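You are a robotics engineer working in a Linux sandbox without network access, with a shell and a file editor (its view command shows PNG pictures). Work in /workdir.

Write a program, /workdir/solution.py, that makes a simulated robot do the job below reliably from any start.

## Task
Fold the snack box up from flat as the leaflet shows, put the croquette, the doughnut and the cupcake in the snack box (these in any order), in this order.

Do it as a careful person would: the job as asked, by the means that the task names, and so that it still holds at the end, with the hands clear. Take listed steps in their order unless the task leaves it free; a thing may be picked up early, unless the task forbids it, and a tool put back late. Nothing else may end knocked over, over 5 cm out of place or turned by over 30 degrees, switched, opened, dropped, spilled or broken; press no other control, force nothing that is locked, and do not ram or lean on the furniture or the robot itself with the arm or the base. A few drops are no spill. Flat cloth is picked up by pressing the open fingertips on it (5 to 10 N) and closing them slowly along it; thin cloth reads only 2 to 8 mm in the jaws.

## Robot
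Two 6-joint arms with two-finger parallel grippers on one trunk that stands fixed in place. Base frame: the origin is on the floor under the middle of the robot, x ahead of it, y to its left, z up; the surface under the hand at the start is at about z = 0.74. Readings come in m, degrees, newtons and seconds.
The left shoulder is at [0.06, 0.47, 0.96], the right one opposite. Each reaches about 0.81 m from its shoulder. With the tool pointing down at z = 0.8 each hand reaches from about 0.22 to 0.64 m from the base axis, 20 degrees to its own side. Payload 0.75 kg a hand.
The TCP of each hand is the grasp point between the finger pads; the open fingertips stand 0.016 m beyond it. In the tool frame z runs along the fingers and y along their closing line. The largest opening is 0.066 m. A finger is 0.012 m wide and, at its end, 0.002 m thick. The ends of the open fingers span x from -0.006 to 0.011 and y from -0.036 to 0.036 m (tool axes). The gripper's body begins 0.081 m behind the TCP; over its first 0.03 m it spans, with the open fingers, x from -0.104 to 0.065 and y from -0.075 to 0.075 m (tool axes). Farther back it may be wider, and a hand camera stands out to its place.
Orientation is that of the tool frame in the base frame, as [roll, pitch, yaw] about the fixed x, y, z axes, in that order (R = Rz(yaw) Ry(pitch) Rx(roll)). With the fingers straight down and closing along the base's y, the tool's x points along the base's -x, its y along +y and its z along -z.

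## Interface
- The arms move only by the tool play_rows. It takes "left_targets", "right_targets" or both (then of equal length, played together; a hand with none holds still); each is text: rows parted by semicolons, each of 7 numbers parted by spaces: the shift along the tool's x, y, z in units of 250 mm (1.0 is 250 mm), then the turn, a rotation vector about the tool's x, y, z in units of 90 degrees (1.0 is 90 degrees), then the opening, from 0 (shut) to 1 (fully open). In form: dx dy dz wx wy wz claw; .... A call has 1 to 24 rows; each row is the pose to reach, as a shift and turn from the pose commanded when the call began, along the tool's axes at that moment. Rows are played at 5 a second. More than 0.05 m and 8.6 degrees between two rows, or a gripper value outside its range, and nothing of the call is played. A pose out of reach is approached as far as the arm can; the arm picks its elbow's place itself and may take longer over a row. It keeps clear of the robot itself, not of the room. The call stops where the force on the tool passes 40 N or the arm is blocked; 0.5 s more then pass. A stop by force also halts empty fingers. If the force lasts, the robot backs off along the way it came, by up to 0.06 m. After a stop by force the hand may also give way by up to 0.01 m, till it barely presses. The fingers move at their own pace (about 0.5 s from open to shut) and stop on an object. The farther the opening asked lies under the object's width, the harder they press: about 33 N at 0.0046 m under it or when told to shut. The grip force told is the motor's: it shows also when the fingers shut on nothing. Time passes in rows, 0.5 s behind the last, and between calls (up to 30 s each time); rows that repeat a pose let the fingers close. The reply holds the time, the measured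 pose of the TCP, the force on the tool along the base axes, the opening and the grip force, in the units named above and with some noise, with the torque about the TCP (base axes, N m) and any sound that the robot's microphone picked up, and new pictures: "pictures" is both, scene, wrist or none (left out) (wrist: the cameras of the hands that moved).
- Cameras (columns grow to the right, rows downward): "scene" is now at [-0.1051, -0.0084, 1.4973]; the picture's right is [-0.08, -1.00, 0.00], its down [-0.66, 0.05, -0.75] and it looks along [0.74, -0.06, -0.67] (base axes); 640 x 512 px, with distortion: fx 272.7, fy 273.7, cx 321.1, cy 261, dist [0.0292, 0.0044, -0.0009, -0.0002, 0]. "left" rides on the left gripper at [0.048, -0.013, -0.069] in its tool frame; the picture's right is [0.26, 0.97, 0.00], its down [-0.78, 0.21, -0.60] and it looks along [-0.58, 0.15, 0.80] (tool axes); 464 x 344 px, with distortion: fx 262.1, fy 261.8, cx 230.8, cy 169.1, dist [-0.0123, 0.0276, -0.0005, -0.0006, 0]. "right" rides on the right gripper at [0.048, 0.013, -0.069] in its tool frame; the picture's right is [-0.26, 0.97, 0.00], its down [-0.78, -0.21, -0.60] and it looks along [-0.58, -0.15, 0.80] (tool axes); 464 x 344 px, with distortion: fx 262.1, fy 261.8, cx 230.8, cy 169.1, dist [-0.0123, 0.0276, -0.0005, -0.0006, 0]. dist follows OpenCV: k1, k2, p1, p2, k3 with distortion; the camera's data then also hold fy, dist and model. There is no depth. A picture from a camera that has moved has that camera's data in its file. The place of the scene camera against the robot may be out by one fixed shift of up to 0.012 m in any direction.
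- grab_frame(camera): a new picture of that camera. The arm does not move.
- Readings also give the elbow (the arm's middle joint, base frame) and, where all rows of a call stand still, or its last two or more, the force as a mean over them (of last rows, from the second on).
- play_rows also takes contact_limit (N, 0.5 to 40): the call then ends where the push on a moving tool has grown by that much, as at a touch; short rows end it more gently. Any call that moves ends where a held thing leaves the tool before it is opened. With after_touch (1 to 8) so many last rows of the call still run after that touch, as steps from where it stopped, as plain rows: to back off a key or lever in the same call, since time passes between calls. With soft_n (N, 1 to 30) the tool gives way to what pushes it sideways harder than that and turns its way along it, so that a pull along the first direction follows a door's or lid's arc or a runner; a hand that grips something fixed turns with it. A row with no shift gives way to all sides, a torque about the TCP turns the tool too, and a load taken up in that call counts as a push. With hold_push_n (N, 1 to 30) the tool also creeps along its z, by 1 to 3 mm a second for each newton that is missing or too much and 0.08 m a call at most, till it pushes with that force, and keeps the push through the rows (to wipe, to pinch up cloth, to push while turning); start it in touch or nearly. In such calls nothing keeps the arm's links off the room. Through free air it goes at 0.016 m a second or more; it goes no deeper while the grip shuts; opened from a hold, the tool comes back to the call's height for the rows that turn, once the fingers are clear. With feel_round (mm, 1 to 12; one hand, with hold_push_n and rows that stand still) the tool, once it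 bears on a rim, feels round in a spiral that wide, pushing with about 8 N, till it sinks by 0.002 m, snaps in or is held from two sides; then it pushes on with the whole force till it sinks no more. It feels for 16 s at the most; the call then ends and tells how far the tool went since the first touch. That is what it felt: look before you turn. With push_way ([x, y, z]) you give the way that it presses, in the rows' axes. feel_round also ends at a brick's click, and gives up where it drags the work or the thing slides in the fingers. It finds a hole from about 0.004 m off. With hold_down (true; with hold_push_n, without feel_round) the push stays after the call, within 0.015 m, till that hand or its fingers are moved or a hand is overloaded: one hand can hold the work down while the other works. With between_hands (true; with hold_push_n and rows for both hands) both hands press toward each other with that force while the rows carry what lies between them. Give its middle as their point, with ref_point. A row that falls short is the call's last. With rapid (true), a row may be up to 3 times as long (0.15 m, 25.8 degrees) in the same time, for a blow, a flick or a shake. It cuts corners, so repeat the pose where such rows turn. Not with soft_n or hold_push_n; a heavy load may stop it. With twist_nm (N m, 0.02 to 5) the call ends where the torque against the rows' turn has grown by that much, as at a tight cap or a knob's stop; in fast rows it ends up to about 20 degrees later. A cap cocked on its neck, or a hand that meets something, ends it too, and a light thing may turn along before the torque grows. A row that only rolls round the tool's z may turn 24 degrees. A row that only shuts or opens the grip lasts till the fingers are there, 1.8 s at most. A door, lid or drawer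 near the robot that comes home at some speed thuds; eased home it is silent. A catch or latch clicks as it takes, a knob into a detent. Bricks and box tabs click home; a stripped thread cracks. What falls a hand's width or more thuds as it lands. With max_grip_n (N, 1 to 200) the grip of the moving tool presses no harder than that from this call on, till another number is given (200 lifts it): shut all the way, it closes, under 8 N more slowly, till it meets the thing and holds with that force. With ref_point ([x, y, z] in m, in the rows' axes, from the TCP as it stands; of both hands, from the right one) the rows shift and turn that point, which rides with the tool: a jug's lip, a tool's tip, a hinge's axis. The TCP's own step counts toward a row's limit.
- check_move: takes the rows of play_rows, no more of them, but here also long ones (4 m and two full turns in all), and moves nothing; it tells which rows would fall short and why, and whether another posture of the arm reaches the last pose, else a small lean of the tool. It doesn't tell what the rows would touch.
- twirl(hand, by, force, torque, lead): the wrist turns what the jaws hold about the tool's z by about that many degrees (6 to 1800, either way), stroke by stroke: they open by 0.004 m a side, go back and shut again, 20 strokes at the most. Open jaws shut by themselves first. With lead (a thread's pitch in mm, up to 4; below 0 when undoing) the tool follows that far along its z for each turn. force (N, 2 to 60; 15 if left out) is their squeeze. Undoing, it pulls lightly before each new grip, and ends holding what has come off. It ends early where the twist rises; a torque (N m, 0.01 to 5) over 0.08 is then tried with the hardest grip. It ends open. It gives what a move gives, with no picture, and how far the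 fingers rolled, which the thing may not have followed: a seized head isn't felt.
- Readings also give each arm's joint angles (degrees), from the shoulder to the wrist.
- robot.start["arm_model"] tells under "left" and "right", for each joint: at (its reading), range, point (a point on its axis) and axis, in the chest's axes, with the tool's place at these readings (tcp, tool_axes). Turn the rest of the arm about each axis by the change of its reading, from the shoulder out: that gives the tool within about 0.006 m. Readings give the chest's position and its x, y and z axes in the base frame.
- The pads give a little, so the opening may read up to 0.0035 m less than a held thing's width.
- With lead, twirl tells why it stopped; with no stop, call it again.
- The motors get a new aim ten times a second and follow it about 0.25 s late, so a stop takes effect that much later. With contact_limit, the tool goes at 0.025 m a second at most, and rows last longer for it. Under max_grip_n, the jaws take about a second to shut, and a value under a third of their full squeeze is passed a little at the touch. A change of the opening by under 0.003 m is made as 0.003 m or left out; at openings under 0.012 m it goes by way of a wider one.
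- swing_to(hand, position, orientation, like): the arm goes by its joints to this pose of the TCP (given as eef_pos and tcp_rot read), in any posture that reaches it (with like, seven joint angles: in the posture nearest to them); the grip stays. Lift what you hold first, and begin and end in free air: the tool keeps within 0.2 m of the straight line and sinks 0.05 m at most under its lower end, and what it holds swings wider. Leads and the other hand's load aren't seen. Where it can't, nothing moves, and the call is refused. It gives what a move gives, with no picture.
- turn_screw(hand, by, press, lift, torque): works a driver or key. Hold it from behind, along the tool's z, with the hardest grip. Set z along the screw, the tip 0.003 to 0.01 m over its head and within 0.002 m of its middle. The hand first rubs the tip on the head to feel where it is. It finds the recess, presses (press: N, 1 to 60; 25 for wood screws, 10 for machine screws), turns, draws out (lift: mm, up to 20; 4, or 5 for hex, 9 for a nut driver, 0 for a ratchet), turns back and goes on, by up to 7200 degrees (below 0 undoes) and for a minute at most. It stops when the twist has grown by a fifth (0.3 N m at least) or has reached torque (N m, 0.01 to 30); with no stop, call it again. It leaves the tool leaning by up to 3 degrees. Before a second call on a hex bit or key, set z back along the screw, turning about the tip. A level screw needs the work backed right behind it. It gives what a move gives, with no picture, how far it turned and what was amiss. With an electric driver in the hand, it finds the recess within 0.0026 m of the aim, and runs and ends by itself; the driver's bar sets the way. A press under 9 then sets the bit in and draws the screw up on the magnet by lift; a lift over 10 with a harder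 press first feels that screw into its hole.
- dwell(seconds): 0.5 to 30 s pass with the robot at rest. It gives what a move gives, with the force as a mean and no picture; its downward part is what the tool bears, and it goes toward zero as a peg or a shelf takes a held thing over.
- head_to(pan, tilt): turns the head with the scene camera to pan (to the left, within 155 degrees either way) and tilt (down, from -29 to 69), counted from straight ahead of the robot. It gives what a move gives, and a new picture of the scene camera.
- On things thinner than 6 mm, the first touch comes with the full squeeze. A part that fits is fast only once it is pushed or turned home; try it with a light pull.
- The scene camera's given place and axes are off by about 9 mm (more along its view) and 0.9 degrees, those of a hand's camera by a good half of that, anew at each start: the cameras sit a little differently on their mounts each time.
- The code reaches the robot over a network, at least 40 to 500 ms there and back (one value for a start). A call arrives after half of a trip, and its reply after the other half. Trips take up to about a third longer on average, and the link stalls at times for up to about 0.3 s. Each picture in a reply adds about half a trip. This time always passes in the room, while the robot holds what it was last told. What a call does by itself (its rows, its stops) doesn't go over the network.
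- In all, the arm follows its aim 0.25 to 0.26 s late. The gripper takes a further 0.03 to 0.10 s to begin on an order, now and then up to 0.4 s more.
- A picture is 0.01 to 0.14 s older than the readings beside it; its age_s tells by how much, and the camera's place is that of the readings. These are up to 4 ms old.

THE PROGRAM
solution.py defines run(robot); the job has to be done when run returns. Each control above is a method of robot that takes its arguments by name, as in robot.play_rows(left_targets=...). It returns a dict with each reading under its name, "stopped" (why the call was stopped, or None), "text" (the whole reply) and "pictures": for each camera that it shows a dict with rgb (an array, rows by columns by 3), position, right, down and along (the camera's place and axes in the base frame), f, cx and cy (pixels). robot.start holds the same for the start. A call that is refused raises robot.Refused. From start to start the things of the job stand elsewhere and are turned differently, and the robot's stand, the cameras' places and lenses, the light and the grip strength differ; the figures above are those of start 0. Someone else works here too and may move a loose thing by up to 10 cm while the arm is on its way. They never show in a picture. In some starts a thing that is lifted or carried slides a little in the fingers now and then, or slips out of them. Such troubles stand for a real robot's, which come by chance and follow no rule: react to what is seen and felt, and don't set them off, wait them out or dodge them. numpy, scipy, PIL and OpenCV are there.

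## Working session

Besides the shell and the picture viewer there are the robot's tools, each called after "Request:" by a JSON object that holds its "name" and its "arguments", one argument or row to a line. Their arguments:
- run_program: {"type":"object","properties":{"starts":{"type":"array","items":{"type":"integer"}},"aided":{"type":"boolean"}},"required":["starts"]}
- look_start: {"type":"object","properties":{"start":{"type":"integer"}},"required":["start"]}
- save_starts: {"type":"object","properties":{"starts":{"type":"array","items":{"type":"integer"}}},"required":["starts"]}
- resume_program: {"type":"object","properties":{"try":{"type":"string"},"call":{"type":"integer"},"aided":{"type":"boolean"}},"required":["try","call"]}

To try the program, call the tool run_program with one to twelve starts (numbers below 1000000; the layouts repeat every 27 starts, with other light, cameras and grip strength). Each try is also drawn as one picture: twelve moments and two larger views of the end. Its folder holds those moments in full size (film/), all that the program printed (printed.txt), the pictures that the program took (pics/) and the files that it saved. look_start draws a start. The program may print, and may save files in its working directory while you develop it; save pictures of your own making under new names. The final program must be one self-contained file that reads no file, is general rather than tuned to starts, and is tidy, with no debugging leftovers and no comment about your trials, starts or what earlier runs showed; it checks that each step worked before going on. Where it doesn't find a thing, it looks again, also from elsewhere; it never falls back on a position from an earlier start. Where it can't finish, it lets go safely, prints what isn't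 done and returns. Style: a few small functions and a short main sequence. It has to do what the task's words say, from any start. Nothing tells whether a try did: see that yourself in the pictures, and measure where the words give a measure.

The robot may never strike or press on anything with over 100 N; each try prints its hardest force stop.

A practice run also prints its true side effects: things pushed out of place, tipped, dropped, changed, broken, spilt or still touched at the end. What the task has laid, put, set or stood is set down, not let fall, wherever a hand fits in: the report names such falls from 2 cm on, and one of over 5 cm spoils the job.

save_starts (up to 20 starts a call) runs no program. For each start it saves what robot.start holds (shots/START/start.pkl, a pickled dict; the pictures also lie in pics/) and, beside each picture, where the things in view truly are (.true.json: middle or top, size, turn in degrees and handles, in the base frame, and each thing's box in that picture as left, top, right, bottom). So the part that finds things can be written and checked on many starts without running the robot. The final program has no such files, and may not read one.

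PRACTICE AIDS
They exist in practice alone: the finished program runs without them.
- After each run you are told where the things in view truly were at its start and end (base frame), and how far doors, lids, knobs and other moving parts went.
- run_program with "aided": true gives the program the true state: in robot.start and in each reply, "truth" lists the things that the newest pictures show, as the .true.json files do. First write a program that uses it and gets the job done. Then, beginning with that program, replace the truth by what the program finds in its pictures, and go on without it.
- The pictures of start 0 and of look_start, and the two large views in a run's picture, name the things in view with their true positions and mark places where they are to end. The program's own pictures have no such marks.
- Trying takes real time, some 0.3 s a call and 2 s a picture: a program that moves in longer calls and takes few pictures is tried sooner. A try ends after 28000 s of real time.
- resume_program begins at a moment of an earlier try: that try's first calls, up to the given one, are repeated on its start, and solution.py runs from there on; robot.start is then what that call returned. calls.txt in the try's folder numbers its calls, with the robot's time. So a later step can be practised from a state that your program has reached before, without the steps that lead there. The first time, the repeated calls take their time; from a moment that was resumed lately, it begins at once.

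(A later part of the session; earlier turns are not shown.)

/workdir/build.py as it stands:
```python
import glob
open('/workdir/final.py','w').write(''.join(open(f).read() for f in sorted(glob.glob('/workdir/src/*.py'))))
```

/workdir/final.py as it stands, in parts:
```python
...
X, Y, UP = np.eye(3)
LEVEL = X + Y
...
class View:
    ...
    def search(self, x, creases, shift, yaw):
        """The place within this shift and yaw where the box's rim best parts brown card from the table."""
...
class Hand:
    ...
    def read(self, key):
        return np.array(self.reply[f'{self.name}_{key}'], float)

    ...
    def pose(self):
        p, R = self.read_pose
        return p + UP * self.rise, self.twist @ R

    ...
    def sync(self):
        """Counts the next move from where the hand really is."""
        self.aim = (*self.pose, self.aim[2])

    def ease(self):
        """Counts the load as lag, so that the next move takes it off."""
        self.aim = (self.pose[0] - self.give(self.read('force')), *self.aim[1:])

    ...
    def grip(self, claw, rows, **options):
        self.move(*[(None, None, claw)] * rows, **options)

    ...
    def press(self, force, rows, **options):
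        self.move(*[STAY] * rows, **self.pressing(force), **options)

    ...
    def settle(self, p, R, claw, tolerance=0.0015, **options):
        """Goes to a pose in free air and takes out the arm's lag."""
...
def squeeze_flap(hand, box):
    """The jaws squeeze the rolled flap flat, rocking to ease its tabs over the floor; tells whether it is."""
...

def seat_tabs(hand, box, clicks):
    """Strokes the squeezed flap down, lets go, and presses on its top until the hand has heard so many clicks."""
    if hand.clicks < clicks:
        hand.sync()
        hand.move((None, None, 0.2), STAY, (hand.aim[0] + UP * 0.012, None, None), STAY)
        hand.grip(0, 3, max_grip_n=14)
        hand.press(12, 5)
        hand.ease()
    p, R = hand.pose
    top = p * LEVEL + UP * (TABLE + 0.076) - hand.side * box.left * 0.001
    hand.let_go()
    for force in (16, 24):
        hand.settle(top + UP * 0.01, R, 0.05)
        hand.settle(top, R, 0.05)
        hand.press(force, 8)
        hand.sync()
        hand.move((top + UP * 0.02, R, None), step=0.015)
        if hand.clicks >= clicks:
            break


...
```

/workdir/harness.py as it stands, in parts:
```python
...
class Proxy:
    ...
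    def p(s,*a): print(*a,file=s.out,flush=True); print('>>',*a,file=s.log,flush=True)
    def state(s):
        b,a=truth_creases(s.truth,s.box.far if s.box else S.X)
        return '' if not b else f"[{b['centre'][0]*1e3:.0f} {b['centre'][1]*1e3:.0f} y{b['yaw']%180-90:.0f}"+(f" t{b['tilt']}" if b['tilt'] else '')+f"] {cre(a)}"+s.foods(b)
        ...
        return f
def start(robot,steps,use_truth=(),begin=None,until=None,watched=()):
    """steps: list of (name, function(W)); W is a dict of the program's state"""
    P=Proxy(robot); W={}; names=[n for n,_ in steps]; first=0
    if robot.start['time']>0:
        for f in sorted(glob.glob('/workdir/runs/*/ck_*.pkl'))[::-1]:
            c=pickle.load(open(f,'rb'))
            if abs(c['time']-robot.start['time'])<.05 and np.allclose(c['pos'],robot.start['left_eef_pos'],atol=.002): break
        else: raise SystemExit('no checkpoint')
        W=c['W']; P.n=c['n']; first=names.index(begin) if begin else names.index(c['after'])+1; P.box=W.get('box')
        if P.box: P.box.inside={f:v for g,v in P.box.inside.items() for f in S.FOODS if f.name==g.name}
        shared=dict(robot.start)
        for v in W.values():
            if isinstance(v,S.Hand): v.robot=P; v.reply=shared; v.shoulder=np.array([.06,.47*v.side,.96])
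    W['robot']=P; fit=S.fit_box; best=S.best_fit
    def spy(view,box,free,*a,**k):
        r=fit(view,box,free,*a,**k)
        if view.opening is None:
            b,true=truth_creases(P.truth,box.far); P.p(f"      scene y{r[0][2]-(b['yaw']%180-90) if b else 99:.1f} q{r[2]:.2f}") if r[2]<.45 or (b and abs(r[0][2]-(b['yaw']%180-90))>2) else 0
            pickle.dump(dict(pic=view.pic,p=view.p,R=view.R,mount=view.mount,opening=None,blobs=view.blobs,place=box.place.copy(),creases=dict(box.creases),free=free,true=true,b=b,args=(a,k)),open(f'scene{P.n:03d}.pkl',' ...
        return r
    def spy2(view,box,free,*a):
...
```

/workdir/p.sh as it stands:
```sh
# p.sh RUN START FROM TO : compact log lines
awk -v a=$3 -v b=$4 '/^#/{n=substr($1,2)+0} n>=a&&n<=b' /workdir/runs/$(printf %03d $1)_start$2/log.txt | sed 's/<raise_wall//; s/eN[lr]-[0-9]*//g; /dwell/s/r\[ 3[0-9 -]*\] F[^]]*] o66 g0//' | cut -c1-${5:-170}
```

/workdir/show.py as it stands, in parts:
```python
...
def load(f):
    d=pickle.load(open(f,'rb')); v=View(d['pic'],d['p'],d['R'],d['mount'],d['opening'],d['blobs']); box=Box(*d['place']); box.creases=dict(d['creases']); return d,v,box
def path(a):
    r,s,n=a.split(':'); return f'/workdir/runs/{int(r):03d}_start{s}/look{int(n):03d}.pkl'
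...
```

View /workdir/runs/078_start1002/film.png

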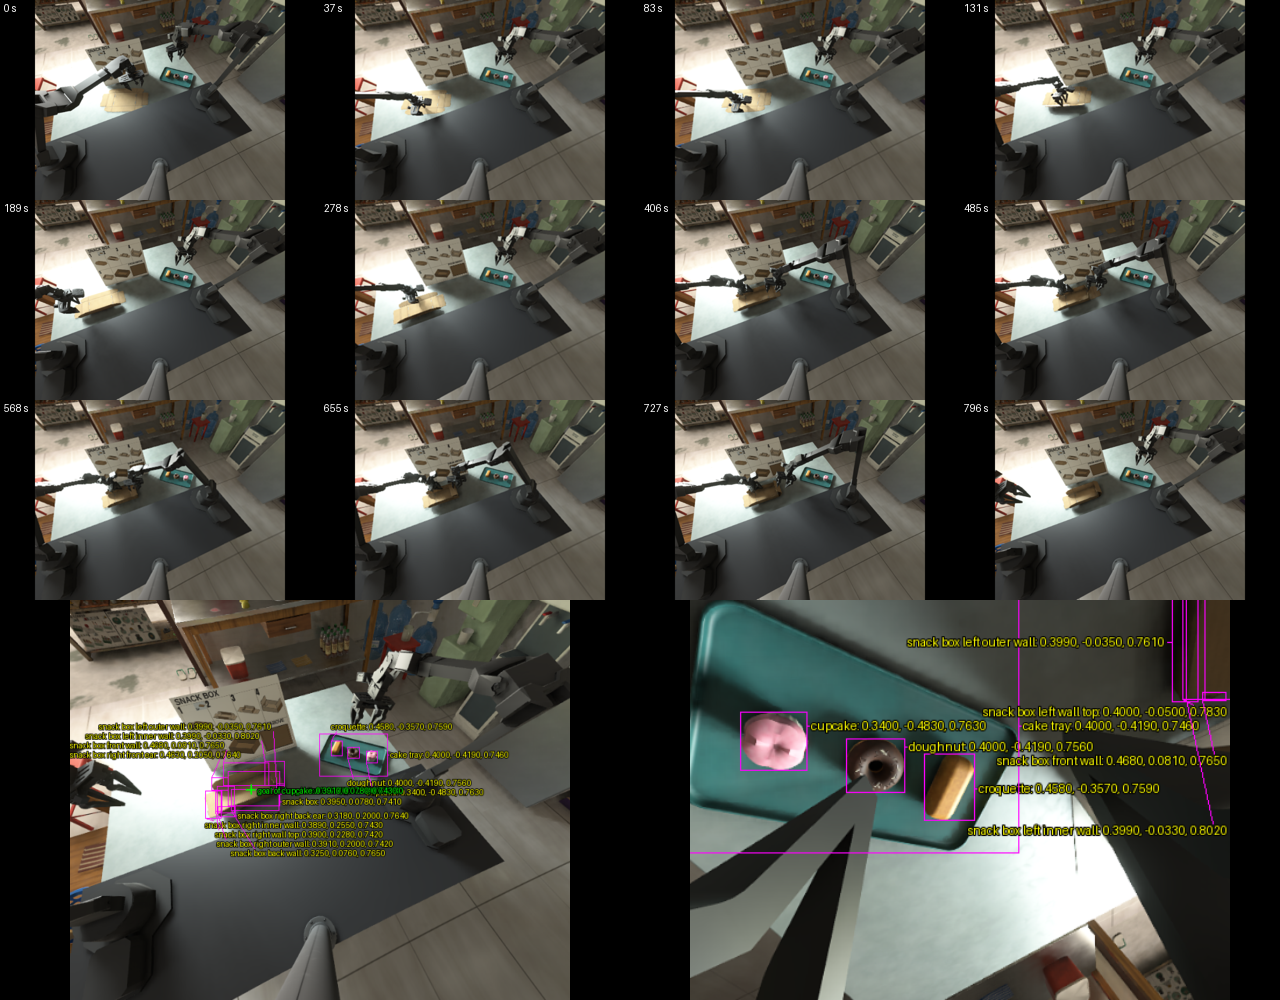

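```bash
cd /workdir && ls runs/078_start1002/pics/*_right.png | xargs -n1 basename | tr '\n' ' '; python3 -c "
import cv2,glob,numpy as np
fs=sorted(glob.glob('runs/078_start1002/pics/*_right.png'))[1:]
ims=[]
for f in fs:
    im=cv2.imread(f); cv2.putText(im,f.split('/')[-1][:3],(5,25),0,0.8,(0,255,255),2); ims.append(im)
while len(ims)%4: ims.append(ims[0]*0)
cv2.imwrite('/tmp/a.png',np.vstack([np.hstack(ims[i:i+4]) for i in range(0,len(ims),4)]))
"; grep -v play_rows runs/078_start1002/calls.txt | tr '\n' ';'; cat runs/078_start1002/printed.txt
```

```text
000_right.png 278_right.png 305_right.png 332_right.png 362_right.png 370_right.png 424_right.png 428_right.png 461_right.png 465_right.png 498_right.png 502_right.png 535_right.png 3 5.7 s grab_frame;35 60.4 s dwell;61 99.2 s dwell;83 135.1 s dwell;98 163.4 s dwell;106 182.7 s dwell;140 234.7 s dwell;185 303.9 s dwell;213 351.5 s dwell;222 371.1 s dwell;267 440.1 s dwell;293 479.4 s dwell;322 520.5 s dwell;Stopped: an end wall does not lock
Not done: the box is not folded; the croquette is not in the box; the cupcake is not in the box; the doughnut is not in the box
```

View /tmp/a.png

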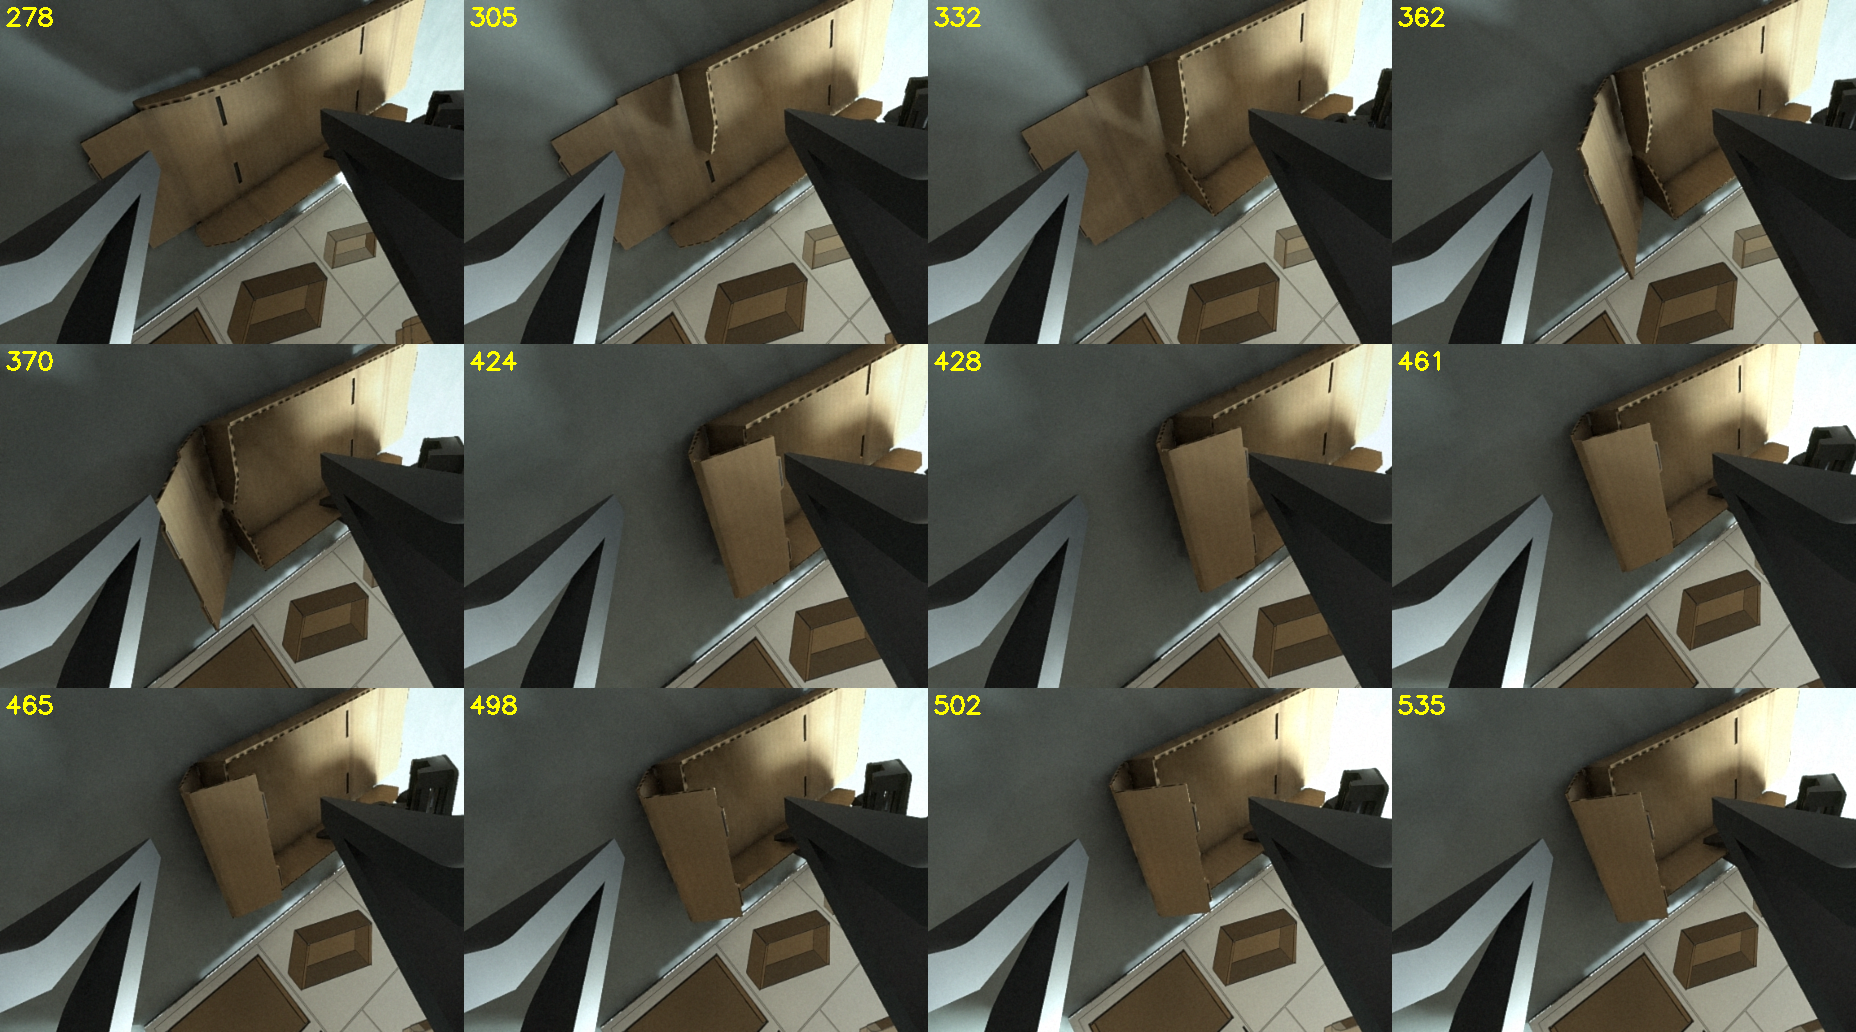

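```bash
cd /workdir && cat runs/078_start1002/pics/370_right.json | head -c 600; echo; python3 - <<'E'
L=[l.split() for l in open('runs/078_start1002/calls.txt')]
L=[l for l in L if l and l[0].isdigit()]
t=[float(l[1]) for l in L]
print(' '.join(f"{l[0]}:{t[i]-t[i-1]:.1f}" for i,l in enumerate(L) if int(l[0])>=322))
E
./p.sh 79 1002 284 336 150
```

```text
{"position": [0.2746, -0.0915, 0.9437], "right": [0.2922, 0.8076, 0.5123], "down": [0.7913, -0.505, 0.3447], "along": [0.5371, 0.3046, -0.7866], "f": 262.1, "cx": 230.8, "cy": 169.1, "fy": 261.8, "dist": [-0.0123, 0.0276, -0.0005, -0.0006, 0], "model": "radial", "age_s": 0.047}
322:2.7 323:3.4 324:1.3 325:0.9 326:2.4 327:1.4 328:0.8 329:2.3 330:1.2 331:2.3 332:1.2 333:0.8 334:2.9 335:1.8 336:1.1 337:1.8 338:1.4 339:1.2 340:2.3 341:2.0 342:0.8 343:0.8 344:0.8 345:0.8 346:2.1 347:1.2 348:1.2 349:1.4 350:1.5 351:1.4 352:1.4 353:1.6 354:1.4 355:1.4 356:1.2 357:1.3 358:1.2 359:1.3 360:1.2 361:1.2 362:2.4 363:1.5 364:1.7 365:2.4 366:1.3 367:1.4 368:0.9 369:0.8 370:0.8 371:0.8 372:0.9 373:2.2 374:1.2 375:0.9 376:0.8 377:0.8 378:0.8 379:0.8 380:0.9 381:0.8 382:2.2 383:1.2 384:1.7 385:0.8 386:9.1 387:2.3 388:0.8 389:0.8 390:4.3 391:1.8 392:1.0 393:1.0 394:1.7 395:1.4 396:1.0 397:2.2 398:1.8 399:0.9 400:0.8 401:0.8 402:0.8 403:1.5 404:1.6 405:1.4 406:1.3 407:1.2 408:1.2 409:1.2 410:2.1 411:1.3 412:1.2 413:1.2 414:1.6 415:1.2 416:1.3 417:1.2 418:1.9 419:2.2 420:1.5 421:0.8 422:2.0 423:2.2 424:0.9 425:0.8 426:2.6 427:1.9 428:1.0 429:1.6 430:1.4 431:1.2 432:2.3 433:1.8 434:0.8 435:0.9 436:0.9 437:0.8 438:1.4 439:2.1 440:1.4 441:1.8 442:2.1 443:1.6 444:1.3 445:1.7 446:1.2 447:1.2 448:1.3 449:1.2 450:1.2 451:2.6 452:3.1 453:3.5 454:3.4 455:2.2 456:1.6 457:0.9 458:2.0 459:2.2 460:0.8 461:0.8 462:2.5 463:1.8 464:1.0 465:1.7 466:1.4 467:1.2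 468:2.2 469:1.9 470:0.8 471:0.8 472:0.9 473:0.8 474:1.4 475:1.7 476:1.9 477:1.2 478:2.2 479:1.6 480:1.4 481:1.7 482:1.3 483:1.2 484:1.2 485:1.2 486:1.2 487:2.6 488:3.1 489:3.4 490:3.4 491:2.2 492:1.7 493:0.8 494:3.4 495:2.8 496:3.1
#284 456s carry:765<slide l[471 180 30] F[ 2 -1 1] o2 g33 [409 162 y0] F86 N80 or48 eFr84 eNr80 
#285 458s settle:521<carry l[466 114 30] F[-4 3 4] o2 g33 [397 96 y-1 t1] F76 N80 or48 eFr81 eNr80 
#286 459s settle:526<carry l[457 110 30] F[-1 1 2] o2 g33 [387 92 y-1 t1] F74 N80 or48 eFr81 eNr80 
#287 460s settle:526<carry l[456 110 30] F[-2 2 0] o2 g33 [385 92 y-1 t1] F74 N80 or48 eFr81 eNr80 
#288 460s settle:526<carry l[455 108 31] F[ 4 -1 -2] o2 g33 [385 91 y-2 t1] F74 N80 or48 eFr81 eNr80 
#289 463s carry:767<slide l[459 105 28] F[-3 3 7] o2 g33 [389 87 y-2] F75 N80 or48 eFr81 eNr80 
>> == slide1 #289 463s [389 87 y-2] F75 N80 or48 eFr81 eNr80
#290 464s steady:866<lock_flap l[456 100 29] F[-1 3 11] o2 g33 [392 84 y-1] F85 N80 or47 eFr82 eNr80 
#291 466s steady:868<lock_flap l[456 100 30] F[-2 3 11] o2 g33 [393 84 y-1] F85 N80 or47 eFr82 eNr80 
>>   held 88.5 true 85.1
#292 467s view:559<look r[320 -65 137] F[ 3 3 -2] o66 g0 [393 84 y-1] F85 N80 or47 eFr82 eNr80 
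#293 468s view:560<look r[320 -66 137] F[ 2 3 -2] o66 g0 [393 84 y-1] F85 N80 or47 eFr82 eNr80 
>>  look#293 d[ 1 -8] y0 dz-2 w[-0.8 0.1] q0.91 F87/85 or49/47
#294 473s nudge_near_wall:964<lock_flap r[292 8 132] F[-2 -3 0] o0 g26 [393 84 y-1] F85 N80 or47 eFr83 eNr80 
#295 475s settle:521<nudge_near_wall r[294 12 62] F[1 0 2] o0 g26 [393 84 y-1] F86 N80 or47 eFr83 eNr80 
#296 475s settle:526<nudge_near_wall r[293 9 49] F[ 1 -1 1] o0 g26 [393 84 y-1] F86 N80 or47 eFr83 eNr80 
#297 477s follow:535<nudge_near_wall r[307 6 46] F[-3 -3 1] o0 g26 [393 84 y-1] F86 N80 or47 eFr83 eNr80 
#298 479s follow:535<nudge_near_wall r[315 7 47] F[-4 -3 2] o0 g26 [393 83 y-1] F86 N90 or47 eFr83  eNr86 
#299 480s follow:535<nudge_near_wall r[320 10 48] F[-6 -6 5] o0 g26 [395 83 y-1] F86 N91 or48 eFr84  eNr88 
#300 482s nudge_near_wall:967<lock_flap r[290 2 108] F[ 0 1 -1] o0 g26 [395 83 y0] F86 N84 or48 eFr84 eNr82 
#301 484s roll_flap:977<lock_flap r[ 393 -124 94] F[1 0 1] o0 g26 [395 83 y-1] F86 N84 or48 eFr84 eNr82 
#302 485s settle:521<roll_flap r[ 393 -115 68] F[-2 -2 2] o0 g26 [395 83 y-1] F86 N84 or48 eFr84 eNr82 
#303 486s settle:526<roll_flap r[ 395 -110 66] F[-2 -3 1] o0 g26 [395 83 y-1] F86 N84 or48 eFr84 eNr82 
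#304 487s settle:526<roll_flap r[ 396 -109 66] F[-2 -2 1] o0 g25 [395 83 y-1] F86 N84 or48 eFr84 eNr82 
#305 487s settle:526<roll_flap r[ 395 -108 67] F[-3 -2 0] o0 g25 [395 83 y-1] F86 N84 or48 eFr84 eNr82 
#306 490s follow:535<roll_flap r[395 -78 67] F[-3 -3 2] o0 g26 [395 83 y-1] F86 N83 or55 eFr85 eNr83 
#307 491s follow:535<roll_flap r[397 -65 72] F[-3 -3 1] o25 g0 [395 83 y-1] F86 N82 or70 sr2 ir2 eFr87 eNr86 
#308 492s follow:535<roll_flap r[396 -56 72] F[-3 -3 0] o50 g0 [395 83 y-1] F86 N82 or84 sr3 ir2 eFr89 eNr88 
#309 494s follow:535<roll_flap r[399 -43 74] F[-3 -6 2] o50 g0 [395 83 y-1] F86 N82 or91 sr10 ir8 eFr90 eNr90 
#310 495s follow:535<roll_flap r[402 -34 69] F[-4 -8 3] o50 g0 [395 83 y-1] F86 N82 or91 sr33 ir11 eFr90 eNr91 
#311 496s follow:535<roll_flap r[401 -23 64] F[-2 -5 3] o53 g0 [395 83 y-1] F86 N82 or91 sr59 ir10 eFr93 eNr92 
#312 498s follow:535<roll_flap r[396 -12 57] F[-1 -4 4] o53 g0 [395 83 y-1] F86 N84 or90 sr80 ir10 eFr90 eNr94 
#313 499s follow:535<roll_flap r[395 -13 50] F[-3 -3 3] o53 g1 [396 83 y-1] F86 N86 or90 sr98 ir11 eFr90  eNr93 
#314 501s follow:535<roll_flap r[393 -13 38] F[-2 -3 5] o48 g1 [396 83 y-1] F86 N87 or90 sr99 ir34 eFr90  eNr92 
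#315 503s follow:535<roll_flap r[392 -14 20] F[-3 -3 2] o45 g1 [396 83 y-1] F86 N87 or90 sr99 ir52 eFr90  eNr90 
>>   roll_flap #315 1.0 o45 [396 83 y-1] F86 N87 or90 sr99 ir52 eFr90  eNr90
#316 504s squeeze_flap:986<lock_flap r[391 -14 19] F[3 4 4] o33 g0 [395 81 y0] F86 N87 or90 sr98 ir57 eFr90  eNr90 
#317 506s squeeze_flap:986<lock_flap r[391 -14 19] F[-2 -2 0] o25 g14 [395 80 y0] F86 N86 or89 sr97 ir62 eFr89  eNr89 
#318 508s squeeze_flap:986<lock_flap r[391 -17 19] F[1 0 8] o19 g14 [395 80 y0] F86 N86 or89 sr79 ir89 eFr89 eNr89 
#319 509s squeeze_flap:986<lock_flap r[392 -20 20] F[-1 -4 7] o12 g12 [395 81 y0] F86 N86 or90 sr70 ir106 eFr90 eNr90 
#320 510s squeeze_flap:986<lock_flap r[392 -20 20] F[0 1 9] o8 g33 [396 82 y0] F86 N86 or90 sr70 ir110 eFr90 eNr90 
#321 512s squeeze_flap:986<lock_flap r[392 -20 20] F[0 0 8] o8 g33 [396 82 y0] F86 N86 or90 sr70 ir110 eFr90 eNr90 
>>   squeeze_flap #321 1.0 o8 [396 82 y0] F86 N86 or90 sr70 ir110 eFr90 eNr90
#322 514s seat_tabs:1000<lock_flap r[392 -21 20] F[ 3 5 -2] o13 g0 [396 82 y0] F86 N86 or90 sr70 ir108 eFr90 eNr90 
#323 515s seat_tabs:1001<lock_flap r[391 -22 20] F[3 3 1] o9 g12 [396 80 y0] F86 N86 or90 sr70 ir110 eFr90 eNr90 
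#324 517s seat_tabs:1002<lock_flap r[392 -21 20] F[ -6 -10 16] o9 g12 [396 81 y0] F86 N86 or90 sr73 ir107 eFr90 eNr90 
#325 519s let_go:549<seat_tabs r[382 -36 88] F[ 0 0 -3] o27 g0 [391 75 y0] F86 N86 or90 sr77 ir102 eFr90 eNr90 
#326 520s settle:521<seat_tabs r[397 -21 104] F[-1 -2 0] o5 g0 [391 75 y0] F86 N86 or90 sr77 ir102 eFr90 eNr90 
#327 522s settle:526<seat_tabs r[394 -19 87] F[-4 -5 1] o3 g0 [391 75 y0] F86 N86 or90 sr77 ir102 eFr90 eNr90 
#328 522s settle:526<seat_tabs r[392 -19 86] F[1 4 1] o3 g0 [391 75 y0] F86 N86 or90 sr78 ir101 eFr90 eNr90 
#329 523s settle:526<seat_tabs r[391 -21 83] F[ 3 4 -1] o3 g0 [391 75 y0] F86 N86 or90 sr78 ir101 eFr90 eNr90 
#330 524s settle:521<seat_tabs r[391 -21 78] F[1 3 0] o3 g0 [391 75 y0] F86 N86 or90 sr78 ir101 eFr90 eNr90 
#331 526s seat_tabs:1010<lock_flap r[392 -13 52] F[-1 1 10] o2 g0 [391 75 y0] F87 N87 or90 sr81 ir98 eFr90  eNr90 heard: click, click
#332 528s seat_tabs:1012<lock_flap r[384 -23 66] F[ 2 8 -4] o2 g0 [387 70 y0 t1] F87 N87 or90 sr81 ir98 eFr90  eNr90 
#333 530s view:559<look r[321 -78 116] F[ 3 2 -1] o66 g0 [387 69 y0 t1] F87 N87 or89 sr81 ir98 eFr90  eNr90 
#334 530s view:560<look r[321 -78 116] F[ 2 2 -1] o66 g0 [388 69 y0 t1] F87 N88 or89 sr81 ir98 eFr90  eNr90 
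>>  look#334 d[ 4 -6] y0 dz-3 w[-0.6 -1.2] q0.96 
>> == roll1 #334 530s [388 69 y0 t1] F87 N88 or89 sr81 ir98 eFr90  eNr90
#335 534s park:554 r[ 328 -380 234] F[ 0 0 -1] o66 g0 [388 70 y0 t1] F87 N88 or89 sr81 ir98 eFr90  eNr90 
#336 535s carry:765<slide l[451 94 29] F[ 3 -5 3] o2 g33 [389 78 y-2 t1] F87 N88 or89 sr81 ir98 eFr90  eNr90 
```

```bash
cd /workdir && python3 - <<'E'
s=open('harness.py').read()
s=s.replace("def start(robot,steps,use_truth=(),begin=None,until=None,watched=()):","def start(robot,steps,use_truth=(),begin=None,until=None,watched=(),borrow=None):")
s=s.replace("for f in sorted(glob.glob('/workdir/runs/*/ck_*.pkl'))[::-1]:\n            c=pickle.load(open(f,'rb'))\n            if abs(","for f in [borrow] if borrow else sorted(glob.glob('/workdir/runs/*/ck_*.pkl'))[::-1]:\n            c=pickle.load(open(f,'rb'))\n            if borrow or abs(")
s=s.replace("v.shoulder=np.array([.06,.47*v.side,.96])","v.shoulder=np.array([.06,.47*v.side,.96]); borrow and setattr(v,'aim',(*v.pose,0 if v.gap<.012 else v.gap/S.JAWS))")
open('harness.py','w').write(s)
E
cat > solution.py <<'E'
import sys; sys.path.insert(0,'/workdir')
import harness as H, final as S, numpy as np
from final import *
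def a(W):
    R,box,L=W['R'],W['box'],W['L']; P=W['robot']; P.box=box; P.p('start',P.state(),R.pose[0],R.gap)
    R.aim=(*R.aim[:2],44/66)
    P.p(squeeze_flap(R,box),P.state()); seat_tabs(R,box,2); P.p(P.state())
def run(robot): H.start(robot,[('a',a)],begin='a',borrow='/workdir/runs/079_start1002/ck_289.pkl')
E
```

```text
(no output)
```

Request:
{"name": "resume_program", "arguments": {
  "try": "078_start1002",
  "call": 355,
  "aided": true
}}

```text
start 1002: the program ran to its end; ended at 603 s after 26 calls; force stops 1, the hardest at 40 N; side effects: snack box front is still touched; snack box left inner is still touched; picture: runs/080_start1002/film.png
truly, at the start (base frame, m): snack box middle [0.355, 0.101, 0.741], turned 69.0 degrees; croquette middle [0.458, -0.357, 0.759], turned -43.0 degrees; snack box inside top [0.351, 0.103, 0.743], turned 69.0 degrees; doughnut middle [0.4, -0.419, 0.756], turned -43.0 degrees; cupcake middle [0.34, -0.483, 0.763], turned -43.0 degrees; snack box left wall top middle [0.301, -0.039, 0.741], turned to 0.0 degrees (shut 90.0, open 0.0); snack box left outer wall middle [0.311, -0.013, 0.741], turned to 0.0 degrees (shut 90.0, open 0.0); snack box left inner wall middle [0.292, -0.064, 0.741], turned to 0.0 degrees (shut 90.0, open 0.0); snack box left back ear middle [0.227, 0.017, 0.741], turned to 0.0 degrees (shut 90.0, open 0.0); snack box left front ear middle [0.394, -0.047, 0.741], turned to 0.0 degrees (shut 90.0, open 0.0); cake tray middle [0.4, -0.419, 0.746], turned -43.0 degrees; snack box back wall middle [0.27, 0.134, 0.741], turned to 0.0 degrees (shut 90.0, open 0.0); snack box front wall middle [0.44, 0.069, 0.741], turned to 0.0 degrees (shut 90.0, open 0.0); snack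 box right outer wall middle [0.399, 0.216, 0.741], turned to 0.0 degrees (shut 90.0, open 0.0); snack box right back ear middle [0.316, 0.249, 0.741], turned to 0.0 degrees (shut 90.0, open 0.0); snack box right front ear middle [0.483, 0.186, 0.741], turned to 0.0 degrees (shut 90.0, open 0.0)
truly, at the end (base frame, m): snack box middle [0.394, 0.081, 0.741], turned 90.0 degrees; croquette middle [0.458, -0.357, 0.759], turned -43.0 degrees; snack box inside top [0.39, 0.081, 0.743], turned 90.0 degrees; doughnut middle [0.4, -0.419, 0.756], turned -43.0 degrees; cupcake middle [0.34, -0.483, 0.763], turned -43.0 degrees; snack box front wall middle [0.461, 0.08, 0.766], turned to 86.5 degrees (shut 90.0, open 0.0); snack box left inner wall middle [0.393, -0.021, 0.788], turned to 70.2 degrees (shut 90.0, open 0.0); snack box left wall top middle [0.393, -0.045, 0.783], turned to 51.9 degrees (shut 90.0, open 0.0); snack box left back ear middle [0.354, -0.017, 0.766], turned to 84.7 degrees (shut 90.0, open 0.0); snack box left outer wall middle [0.393, -0.032, 0.761], turned to 53.4 degrees (shut 90.0, open 0.0); snack box left front ear middle [0.432, -0.017, 0.766], turned to 84.8 degrees (shut 90.0, open 0.0); snack box right front ear middle [0.462, 0.205, 0.764], turned to 0.2 degrees (shut 90.0, open 0.0); snack box back wall middle [0.326, 0.081, 0.766], turned to 86.4 degrees (shut 90.0, open 0.0); snack box right outer wall middle [0.394, 0.203, 0.742], turned to 0.7 degrees (shut 90.0, open 0.0); snack box right wall top middle [0.394, 0.23, 0.742], turned to 1.2 degrees (shut 90.0, open 0.0); snack box right inner wall middle [0.394, 0.257, 0.744], turned to 1.2 degrees (shut 90.0, open 0.0)
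truly, parts that move: snack box left wall top turns from 90 (shut) to 0 (open) degrees: 0 at the start, -0.1 to 99.3 on the way, 51.9 at the end; snack box left outer wall turns from 90 (shut) to 0 (open) degrees: 0 at the start, 0 to 90.7 on the way, 53.4 at the end; snack box left inner wall turns from 90 (shut) to 0 (open) degrees: 0 at the start, 0 to 110.1 on the way, 70.2 at the end; snack box left back ear turns from 90 (shut) to 0 (open) degrees: 0 at the start, -17.4 to 140.6 on the way, 84.7 at the end; snack box left front ear turns from 90 (shut) to 0 (open) degrees: 0 at the start, 0 to 136.7 on the way, 84.8 at the end; snack box back wall turns from 90 (shut) to 0 (open) degrees: 0 at the start, -0.1 to 144.3 on the way, 86.4 at the end; snack box front wall turns from 90 (shut) to 0 (open) degrees: 0 at the start, 0 to 128.2 on the way, 86.5 at the end; snack box right outer wall turns from 90 (shut) to 0 (open) degrees: 0 at the start, 0 to 2.3 on the way, 0.7 at the end
```

```bash
cd /workdir && head -1 runs/080_start1002/out.txt; ./p.sh 80 1002 0 999 190
```

```text
start [395 85 y-1] F86 N86 or90 sr99 ir52 eFr90 eNr91 [ 0.4 -0.   0.8] 0.0458
>> start [395 85 y-1] F86 N86 or90 sr99 ir52 eFr90 eNr91 [ 0.4 -0.   0.8] 0.0458
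#290 572s squeeze_flap:986 r[390 -12 20] F[2 3 0] o33 g1 [394 83 y0] F86 N86 or90 sr98 ir57 eFr90 eNr90 
#291 573s squeeze_flap:986 r[389 -12 20] F[-2 -2 2] o25 g12 [394 82 y0] F86 N86 or89 sr97 ir62 eFr89 eNr89 
#292 574s squeeze_flap:986 r[390 -15 19] F[ 0 -2 7] o19 g16 [394 82 y0] F86 N86 or89 sr80 ir88 eFr89 eNr89 
#293 576s squeeze_flap:986 r[390 -17 20] F[-2 -3 8] o13 g16 [394 83 y0] F86 N86 or89 sr70 ir104 eFr90 eNr90 
#294 578s squeeze_flap:986 r[390 -18 20] F[1 2 8] o8 g24 [395 84 y-1] F86 N86 or90 sr70 ir110 eFr90 eNr90 
#295 579s squeeze_flap:986 r[390 -18 20] F[-2 -2 5] o8 g24 [395 84 y-1] F86 N86 or90 sr70 ir110 eFr90 eNr90 
>> True [395 84 y-1] F86 N86 or90 sr70 ir110 eFr90 eNr90
#296 581s seat_tabs:1000 r[389 -19 20] F[ 3 4 -2] o14 g2 [395 84 y-1] F86 N86 or90 sr70 ir108 eFr90 eNr90 
#297 582s seat_tabs:1001 r[389 -19 20] F[4 5 0] o9 g12 [394 83 y0] F86 N86 or90 sr70 ir110 eFr90 eNr90 
#298 584s seat_tabs:1002 r[389 -19 20] F[-4 -6 11] o9 g12 [395 83 y0] F86 N86 or90 sr73 ir107 eFr90 eNr90 
#299 586s let_go:549<seat_tabs r[381 -28 86] F[ 1 1 -1] o27 g0 [393 80 y0] F86 N85 or52 sr56 ir63 eFr84 eNr83 
#300 587s settle:521<seat_tabs r[391 -15 106] F[-3 -5 0] o15 g0 [393 80 y0] F86 N85 or52 sr56 ir63 eFr84 eNr83 
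#301 588s settle:526<seat_tabs r[390 -17 90] F[0 0 0] o2 g0 [393 80 y0] F86 N85 or52 sr56 ir63 eFr84 eNr83 
#302 589s settle:526<seat_tabs r[390 -18 90] F[-2 -4 -1] o4 g0 [393 80 y0] F86 N85 or52 sr56 ir63 eFr84 eNr83 
#303 590s settle:521<seat_tabs r[390 -18 79] F[-3 -4 0] o4 g0 [393 80 y0] F86 N85 or52 sr56 ir63 eFr84 eNr83 
#304 592s seat_tabs:1010 r[392 -10 67] F[-4 -2 16] o4 g1 [393 80 y0] F86 N86 or58 sr51 ir70 eFr100 eNr101 
#305 593s seat_tabs:1012 r[387 -24 68] F[ 4 6 -1] o4 g0 [393 80 y0] F86 N86 or50 sr53 ir68 eFr84 eNr84 
#306 594s settle:521<seat_tabs r[386 -23 68] F[2 5 5] o3 g0 [393 80 y0] F86 N86 or52 sr54 ir68 eFr85 eNr86 
#307 595s settle:526<seat_tabs r[387 -22 75] F[ 0 1 -1] o4 g0 [393 80 y0] F86 N85 or51 sr54 ir63 eFr84 eNr83 
#308 596s settle:526<seat_tabs r[391 -18 88] F[ 1 4 -2] o4 g0 [393 80 y0] F86 N85 or51 sr54 ir63 eFr84 eNr83 
#309 596s settle:526<seat_tabs r[392 -17 92] F[ 4 6 -1] o4 g0 [393 80 y0] F86 N85 or51 sr54 ir63 eFr84 eNr83 
#310 597s settle:521<seat_tabs r[392 -17 87] F[3 4 0] o4 g0 [393 80 y0] F86 N85 or51 sr54 ir63 eFr84 eNr83 
#311 598s settle:526<seat_tabs r[391 -19 86] F[ 0 -1 0] o4 g0 [393 80 y0] F86 N85 or51 sr54 ir63 eFr84 eNr83 
#312 599s settle:526<seat_tabs r[389 -20 79] F[-4 -5 0] o4 g0 [393 80 y0] F86 N85 or51 sr54 ir63 eFr84 eNr83 
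#313 600s settle:526<seat_tabs r[389 -17 78] F[-4 -5 0] o4 g0 [393 81 y0] F86 N85 or51 sr54 ir63 eFr84 eNr83 
#314 602s seat_tabs:1010 r[390 -7 67] F[-6 -6 22] o4 g2 [394 81 y0] F87 N87 or61 sr51 ir71 eFr114 eNr117 
#315 603s seat_tabs:1012 r[386 -19 68] F[4 5 2] o4 g1 [394 81 y0] F86 N86 or53 sr52 ir70 eFr85 eNr85 
>> [394 81 y0] F86 N86 or53 sr52 ir70 eFr85 eNr85
>> == a #315 603s [394 81 y0] F86 N86 or53 sr52 ir70 eFr85 eNr85
```

```bash
cd /workdir && cat > v/seat.py <<'E'
import re,sys,glob
for run in sys.argv[1:]:
  for d in sorted(glob.glob(f'/workdir/runs/{run}_start*')):
    out='';last=None
    for l in open(d+'/log.txt'):
        m=re.match(r'#(\d+) \d+s (\w+):\d+<?(\w*) ([lr])\[ *(-?\d+) +(-?\d+) +(-?\d+)\]',l)
        if not m: continue
        h=m[4]; a=lambda n:(re.search(rf' {n}(\d+)',l) or [0,'0'])[1]
        tag=m[2] if m[2] in('squeeze_flap','seat_tabs') else m[2] if m[3]=='seat_tabs' and m[2]=='let_go' else None
        if not tag: continue
        if h!=last: out+=f"\n{d.split('/')[-1][1:].replace('_start','.')} {h}"; last=h; sq=''
        s=f"z{m[7]}s{a('s'+h)}"+('*' if 'click' in l else '')
        if tag=='squeeze_flap':
            if 'click' in l: out+=' SQ*'
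            sq=f" [{s} g{a('g')}]"
        else: out+=sq+' '+('L' if tag=='let_go' else '')+s; sq=''
    print(out,end='')
E
python3 v/seat.py 076 077 079
```

```text
76.0 r [z21s75 g27] z21s79 z22s79 z22s80 Lz90s81* z67s94 z68s92
76.0 l SQ* [z28s82 g33] Lz99s82 z69s92 z80s92
76.11 r [z22s60 g26] z24s57 z25s59 z22s60 Lz90s34 z72s36 z74s36 z70s35 z74s35 [z22s66 g30] z22s67 z22s68 z22s68 Lz88s42 z68s45 z70s45 z68s40 z70s43 [z22s66 g32] z22s66 z23s66 z23s66 Lz90s42 z69s44 z74s43 z69s44 z70s45
76.13 r SQ* [z24s82 g32] Lz92s82 z69s94 z70s94
76.13 l SQ* [z23s82 g33] Lz94s82 z68s88 z79s88
76.14 r [z17s70 g33] z17s70 z17s70 z17s72 Lz85s79 z65s81* z66s81
76.14 l SQ* [z25s82 g27] Lz96s82 z68s87 z80s87
76.15 r [z19s80 g32] z19s82* z19s82 z19s82 Lz87s83 z49s83 z63s83
76.15 l SQ* [z29s81 g29] Lz99s81 z69s89 z79s89
76.7 r SQ* [z25s82 g33] Lz91s82 z68s92 z70s93
76.7 l [z23s79 g28] z28s80* z28s81 z28s81 Lz109s81 z67s81 z79s81
76.9 r [z19s70 g25] z19s74 z19s74 z18s74 Lz86s77 z50s81* z65s81
76.9 l SQ* [z26s82 g12] Lz97s82 z69s86 z82s86
77.11 r [z22s71 g33] z22s70 z23s70 z22s71 Lz90s76 z69s94* z75s93
77.11 l [z22s73 g33] z24s76 z24s76 z24s77 Lz103s78 z66s80* z75s80
77.12 r [z18s73 g24] z20s78 z20s80 z20s80* Lz90s82 z52s82 z62s82
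77.12 l SQ* [z18s80 g29] Lz89s80 z66s91 z69s91
77.16 r [z18s78 g33] z18s80* z18s80 z18s80 Lz87s81 z50s83 z59s83
77.16 l SQ* [z28s81 g34] Lz99s81 z67s88 z80s88
77.17 r SQ* [z20s82 g27] Lz86s82 z68s87 z68s87
77.17 l [z25s71 g13] z27s70 z27s71 z26s72 Lz104s77 z67s94* z78s93
77.18 r [z18s74 g33] z17s80 z18s80 z16s80* Lz82s81 z61s94 z64s93
77.18 l SQ* [z20s82 g33] Lz90s82 z66s88 z74s88
77.19 r SQ* [z21s82 g24] Lz88s82 z69s86 z69s86
77.19 l SQ* [z33s80* g29] Lz101s80 z68s90 z83s90
77.20 r SQ* [z22s81 g27] Lz90s81 z70s87 z70s87
77.20 l SQ* [z21s81 g32] Lz91s81 z67s93 z74s93
77.22 r [z18s79 g26] z19s80 z18s81* z18s81 Lz88s81 z66s81 z68s81
77.22 l SQ* [z27s81 g29] Lz99s81 z67s85 z80s85
79.1002 r [z20s70 g33] z20s70 z20s70 z20s73 Lz88s77 z52s81* z66s81
79.1002 l SQ* [z21s81 g27] Lz92s81 z66s89 z78s89
79.1024 r [z21s73 g26] z19s80* z20s80 z19s80 Lz84s81 z49s81 z69s81
79.1024 l SQ* [z25s81 g29] Lz95s81 z67s94 z78s94
```

```bash
cd /workdir && python3 - <<'E'
s=open('src/e_ends.py').read()
a=s.index('def seat_tabs'); b=s.index("    top = p * LEVEL")
s=s[:a]+'''def seat_tabs(hand, box, clicks):
    """Strokes the squeezed flap down, lets go, and presses on its top until the hand has heard so many clicks."""
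    p, R = hand.pose
    for squeeze in (10, 14, 7):
        if hand.clicks < clicks:
            hand.grip(0.2, 2)
            hand.sync()
            hand.settle(p + UP * 0.012, R, 0.2, tolerance=0.004)
            hand.grip(0, 4, max_grip_n=squeeze)
            hand.press(18, 7)
            hand.ease()
    p, R = hand.pose
'''+s[b:]
open('src/e_ends.py','w').write(s)
E
python3 build.py; sed -n '/^def seat_tabs/,/^def lock/p' final.py
```

```text
def seat_tabs(hand, box, clicks):
    """Strokes the squeezed flap down, lets go, and presses on its top until the hand has heard so many clicks."""
    p, R = hand.pose
    for squeeze in (10, 14, 7):
        if hand.clicks < clicks:
            hand.grip(0.2, 2)
            hand.sync()
            hand.settle(p + UP * 0.012, R, 0.2, tolerance=0.004)
            hand.grip(0, 4, max_grip_n=squeeze)
            hand.press(18, 7)
            hand.ease()
    p, R = hand.pose
    top = p * LEVEL + UP * (TABLE + 0.076) - hand.side * box.left * 0.001
    hand.let_go()
    for force in (16, 24):
        hand.settle(top + UP * 0.01, R, 0.05)
        hand.settle(top, R, 0.05)
        hand.press(force, 8)
        hand.sync()
        hand.move((top + UP * 0.02, R, None), step=0.015)
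        if hand.clicks >= clicks:
            break


def lock_flap(hand, box, holder):
```

Request:
{"name": "resume_program", "arguments": {
  "try": "078_start1002",
  "call": 355,
  "aided": true
}}

```text
start 1002: the program ran to its end; ended at 600 s after 22 calls; force stops 0; side effects: snack box front is still touched; picture: runs/081_start1002/film.png
truly, at the start (base frame, m): snack box middle [0.355, 0.101, 0.741], turned 69.0 degrees; croquette middle [0.458, -0.357, 0.759], turned -43.0 degrees; snack box inside top [0.351, 0.103, 0.743], turned 69.0 degrees; doughnut middle [0.4, -0.419, 0.756], turned -43.0 degrees; cupcake middle [0.34, -0.483, 0.763], turned -43.0 degrees; snack box left wall top middle [0.301, -0.039, 0.741], turned to 0.0 degrees (shut 90.0, open 0.0); snack box left outer wall middle [0.311, -0.013, 0.741], turned to 0.0 degrees (shut 90.0, open 0.0); snack box left inner wall middle [0.292, -0.064, 0.741], turned to 0.0 degrees (shut 90.0, open 0.0); snack box left back ear middle [0.227, 0.017, 0.741], turned to 0.0 degrees (shut 90.0, open 0.0); snack box left front ear middle [0.394, -0.047, 0.741], turned to 0.0 degrees (shut 90.0, open 0.0); cake tray middle [0.4, -0.419, 0.746], turned -43.0 degrees; snack box back wall middle [0.27, 0.134, 0.741], turned to 0.0 degrees (shut 90.0, open 0.0); snack box front wall middle [0.44, 0.069, 0.741], turned to 0.0 degrees (shut 90.0, open 0.0); snack box right outer wall middle [0.399, 0.216, 0.741], turned to 0.0 degrees (shut 90.0, open 0.0); snack box right back ear middle [0.316, 0.249, 0.741], turned to 0.0 degrees (shut 90.0, open 0.0); snack box right front ear middle [0.483, 0.186, 0.741], turned to 0.0 degrees (shut 90.0, open 0.0)
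truly, at the end (base frame, m): snack box middle [0.383, 0.07, 0.743], turned 89.0 degrees; croquette middle [0.458, -0.357, 0.759], turned -43.0 degrees; snack box inside top [0.379, 0.07, 0.745], turned 89.0 degrees; doughnut middle [0.4, -0.419, 0.756], turned -43.0 degrees; cupcake middle [0.34, -0.483, 0.763], turned -43.0 degrees; snack box left wall top middle [0.383, -0.025, 0.792], turned to 80.7 degrees (shut 90.0, open 0.0); snack box front wall middle [0.451, 0.069, 0.766], turned to 87.7 degrees (shut 90.0, open 0.0); snack box left inner wall middle [0.382, -0.021, 0.768], turned to 98.3 degrees (shut 90.0, open 0.0); snack box left outer wall middle [0.382, -0.028, 0.767], turned to 89.4 degrees (shut 90.0, open 0.0); snack box right front ear middle [0.453, 0.194, 0.764], turned to 0.2 degrees (shut 90.0, open 0.0); snack box back wall middle [0.316, 0.071, 0.769], turned to 87.9 degrees (shut 90.0, open 0.0); snack box right outer wall middle [0.385, 0.193, 0.743], turned to 0.8 degrees (shut 90.0, open 0.0); snack box right wall top middle [0.385, 0.22, 0.744], turned to 1.2 degrees (shut 90.0, open 0.0); snack box right inner wall middle [0.386, 0.247, 0.745], turned to 1.2 degrees (shut 90.0, open 0.0); snack box right back ear middle [0.316, 0.196, 0.767], turned to -4.8 degrees (shut 90.0, open 0.0); snack box leaflet middle [0.658, 0.023, 0.873], turned -90.0 degrees
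truly, parts that move: snack box left wall top turns from 90 (shut) to 0 (open) degrees: 0 at the start, 0 to 98.6 on the way, 80.7 at the end; snack box left outer wall turns from 90 (shut) to 0 (open) degrees: 0 at the start, 0 to 90.4 on the way, 89.4 at the end; snack box left inner wall turns from 90 (shut) to 0 (open) degrees: 0 at the start, 0 to 110.1 on the way, 98.3 at the end; snack box left back ear turns from 90 (shut) to 0 (open) degrees: 0 at the start, 0 to 0 on the way, 0 at the end; snack box left front ear turns from 90 (shut) to 0 (open) degrees: 0 at the start, 0 to 0 on the way, 0 at the end; snack box back wall turns from 90 (shut) to 0 (open) degrees: 0 at the start, 0 to 87.9 on the way, 87.9 at the end; snack box front wall turns from 90 (shut) to 0 (open) degrees: 0 at the start, 0 to 91.1 on the way, 87.7 at the end; snack box right outer wall turns from 90 (shut) to 0 (open) degrees: 0 at the start, 0 to 0.9 on the way, 0.8 at the end
```

```bash
cd /workdir && ./p.sh 81 1002 295 999 190
```

```text
#295 579s squeeze_flap:986 r[390 -18 20] F[-2 -2 5] o8 g24 [395 84 y-1] F86 N86 or90 sr70 ir110  
>> True [395 84 y-1] F86 N86 or90 sr70 ir110 
#296 580s seat_tabs:1001 r[390 -19 20] F[-2 -2 0] o13 g0 [395 84 y-1] F86 N86 or90 sr70 ir108  
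#297 581s settle:521<seat_tabs r[388 -18 20] F[ 2 4 -1] o13 g0 [395 84 y-1] F86 N86 or90 sr70 ir108  
#298 582s settle:526<seat_tabs r[389 -19 28] F[ 4 4 -2] o13 g0 [395 84 y-1] F86 N86 or90 sr70 ir108  
#299 584s seat_tabs:1004 r[388 -19 29] F[1 2 0] o9 g11 [395 83 y0] F86 N86 or90 sr71 ir109  
#300 586s seat_tabs:1005 r[392 -18 20] F[-6 -9 13] o9 g12 [395 84 y-1] F86 N87 or90 sr80 ir100  heard: click, click
#301 588s let_go:549<seat_tabs r[380 -30 86] F[ 0 1 -2] o26 g0 [392 80 y-1 t5] F91 N88 or90 sr80 ir98  
#302 590s settle:521<seat_tabs r[393 -13 104] F[-2 -5 0] o11 g0 [392 80 y-1 t4] F91 N88 or90 sr80 ir98  
#303 591s settle:526<seat_tabs r[393 -16 91] F[-2 -3 1] o3 g0 [392 80 y-1 t4] F91 N88 or90 sr80 ir98  
#304 592s settle:526<seat_tabs r[392 -16 90] F[2 1 2] o3 g0 [392 80 y-1 t4] F91 N88 or90 sr80 ir98  
#305 593s settle:526<seat_tabs r[391 -17 86] F[1 1 1] o3 g0 [392 80 y-1 t4] F91 N88 or90 sr80 ir98  
#306 594s settle:521<seat_tabs r[392 -16 81] F[0 1 0] o3 g0 [392 80 y-1 t4] F91 N88 or90 sr80 ir98  
#307 594s settle:526<seat_tabs r[389 -17 76] F[-2 -2 1] o3 g0 [392 80 y-1 t4] F91 N88 or90 sr80 ir98  
#308 595s settle:526<seat_tabs r[389 -18 75] F[-4 -4 -1] o3 g0 [392 80 y-1 t4] F91 N88 or90 sr80 ir98  
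#309 596s settle:526<seat_tabs r[391 -18 75] F[-3 -3 0] o3 g0 [392 80 y-1 t4] F90 N88 or90 sr80 ir98  
#310 598s seat_tabs:1013 r[396 -9 53] F[0 3 8] o2 g0 [392 80 y0] F87 N88 or90 sr81 ir98  
#311 600s seat_tabs:1015 r[385 -24 69] F[ 1 2 -2] o3 g0 [383 70 y-1 t1] F88 N88 or89 sr81 ir98  
>> [383 70 y-1 t1] F88 N88 or89 sr81 ir98 
>> == a #311 600s [383 70 y-1 t1] F88 N88 or89 sr81 ir98 
```

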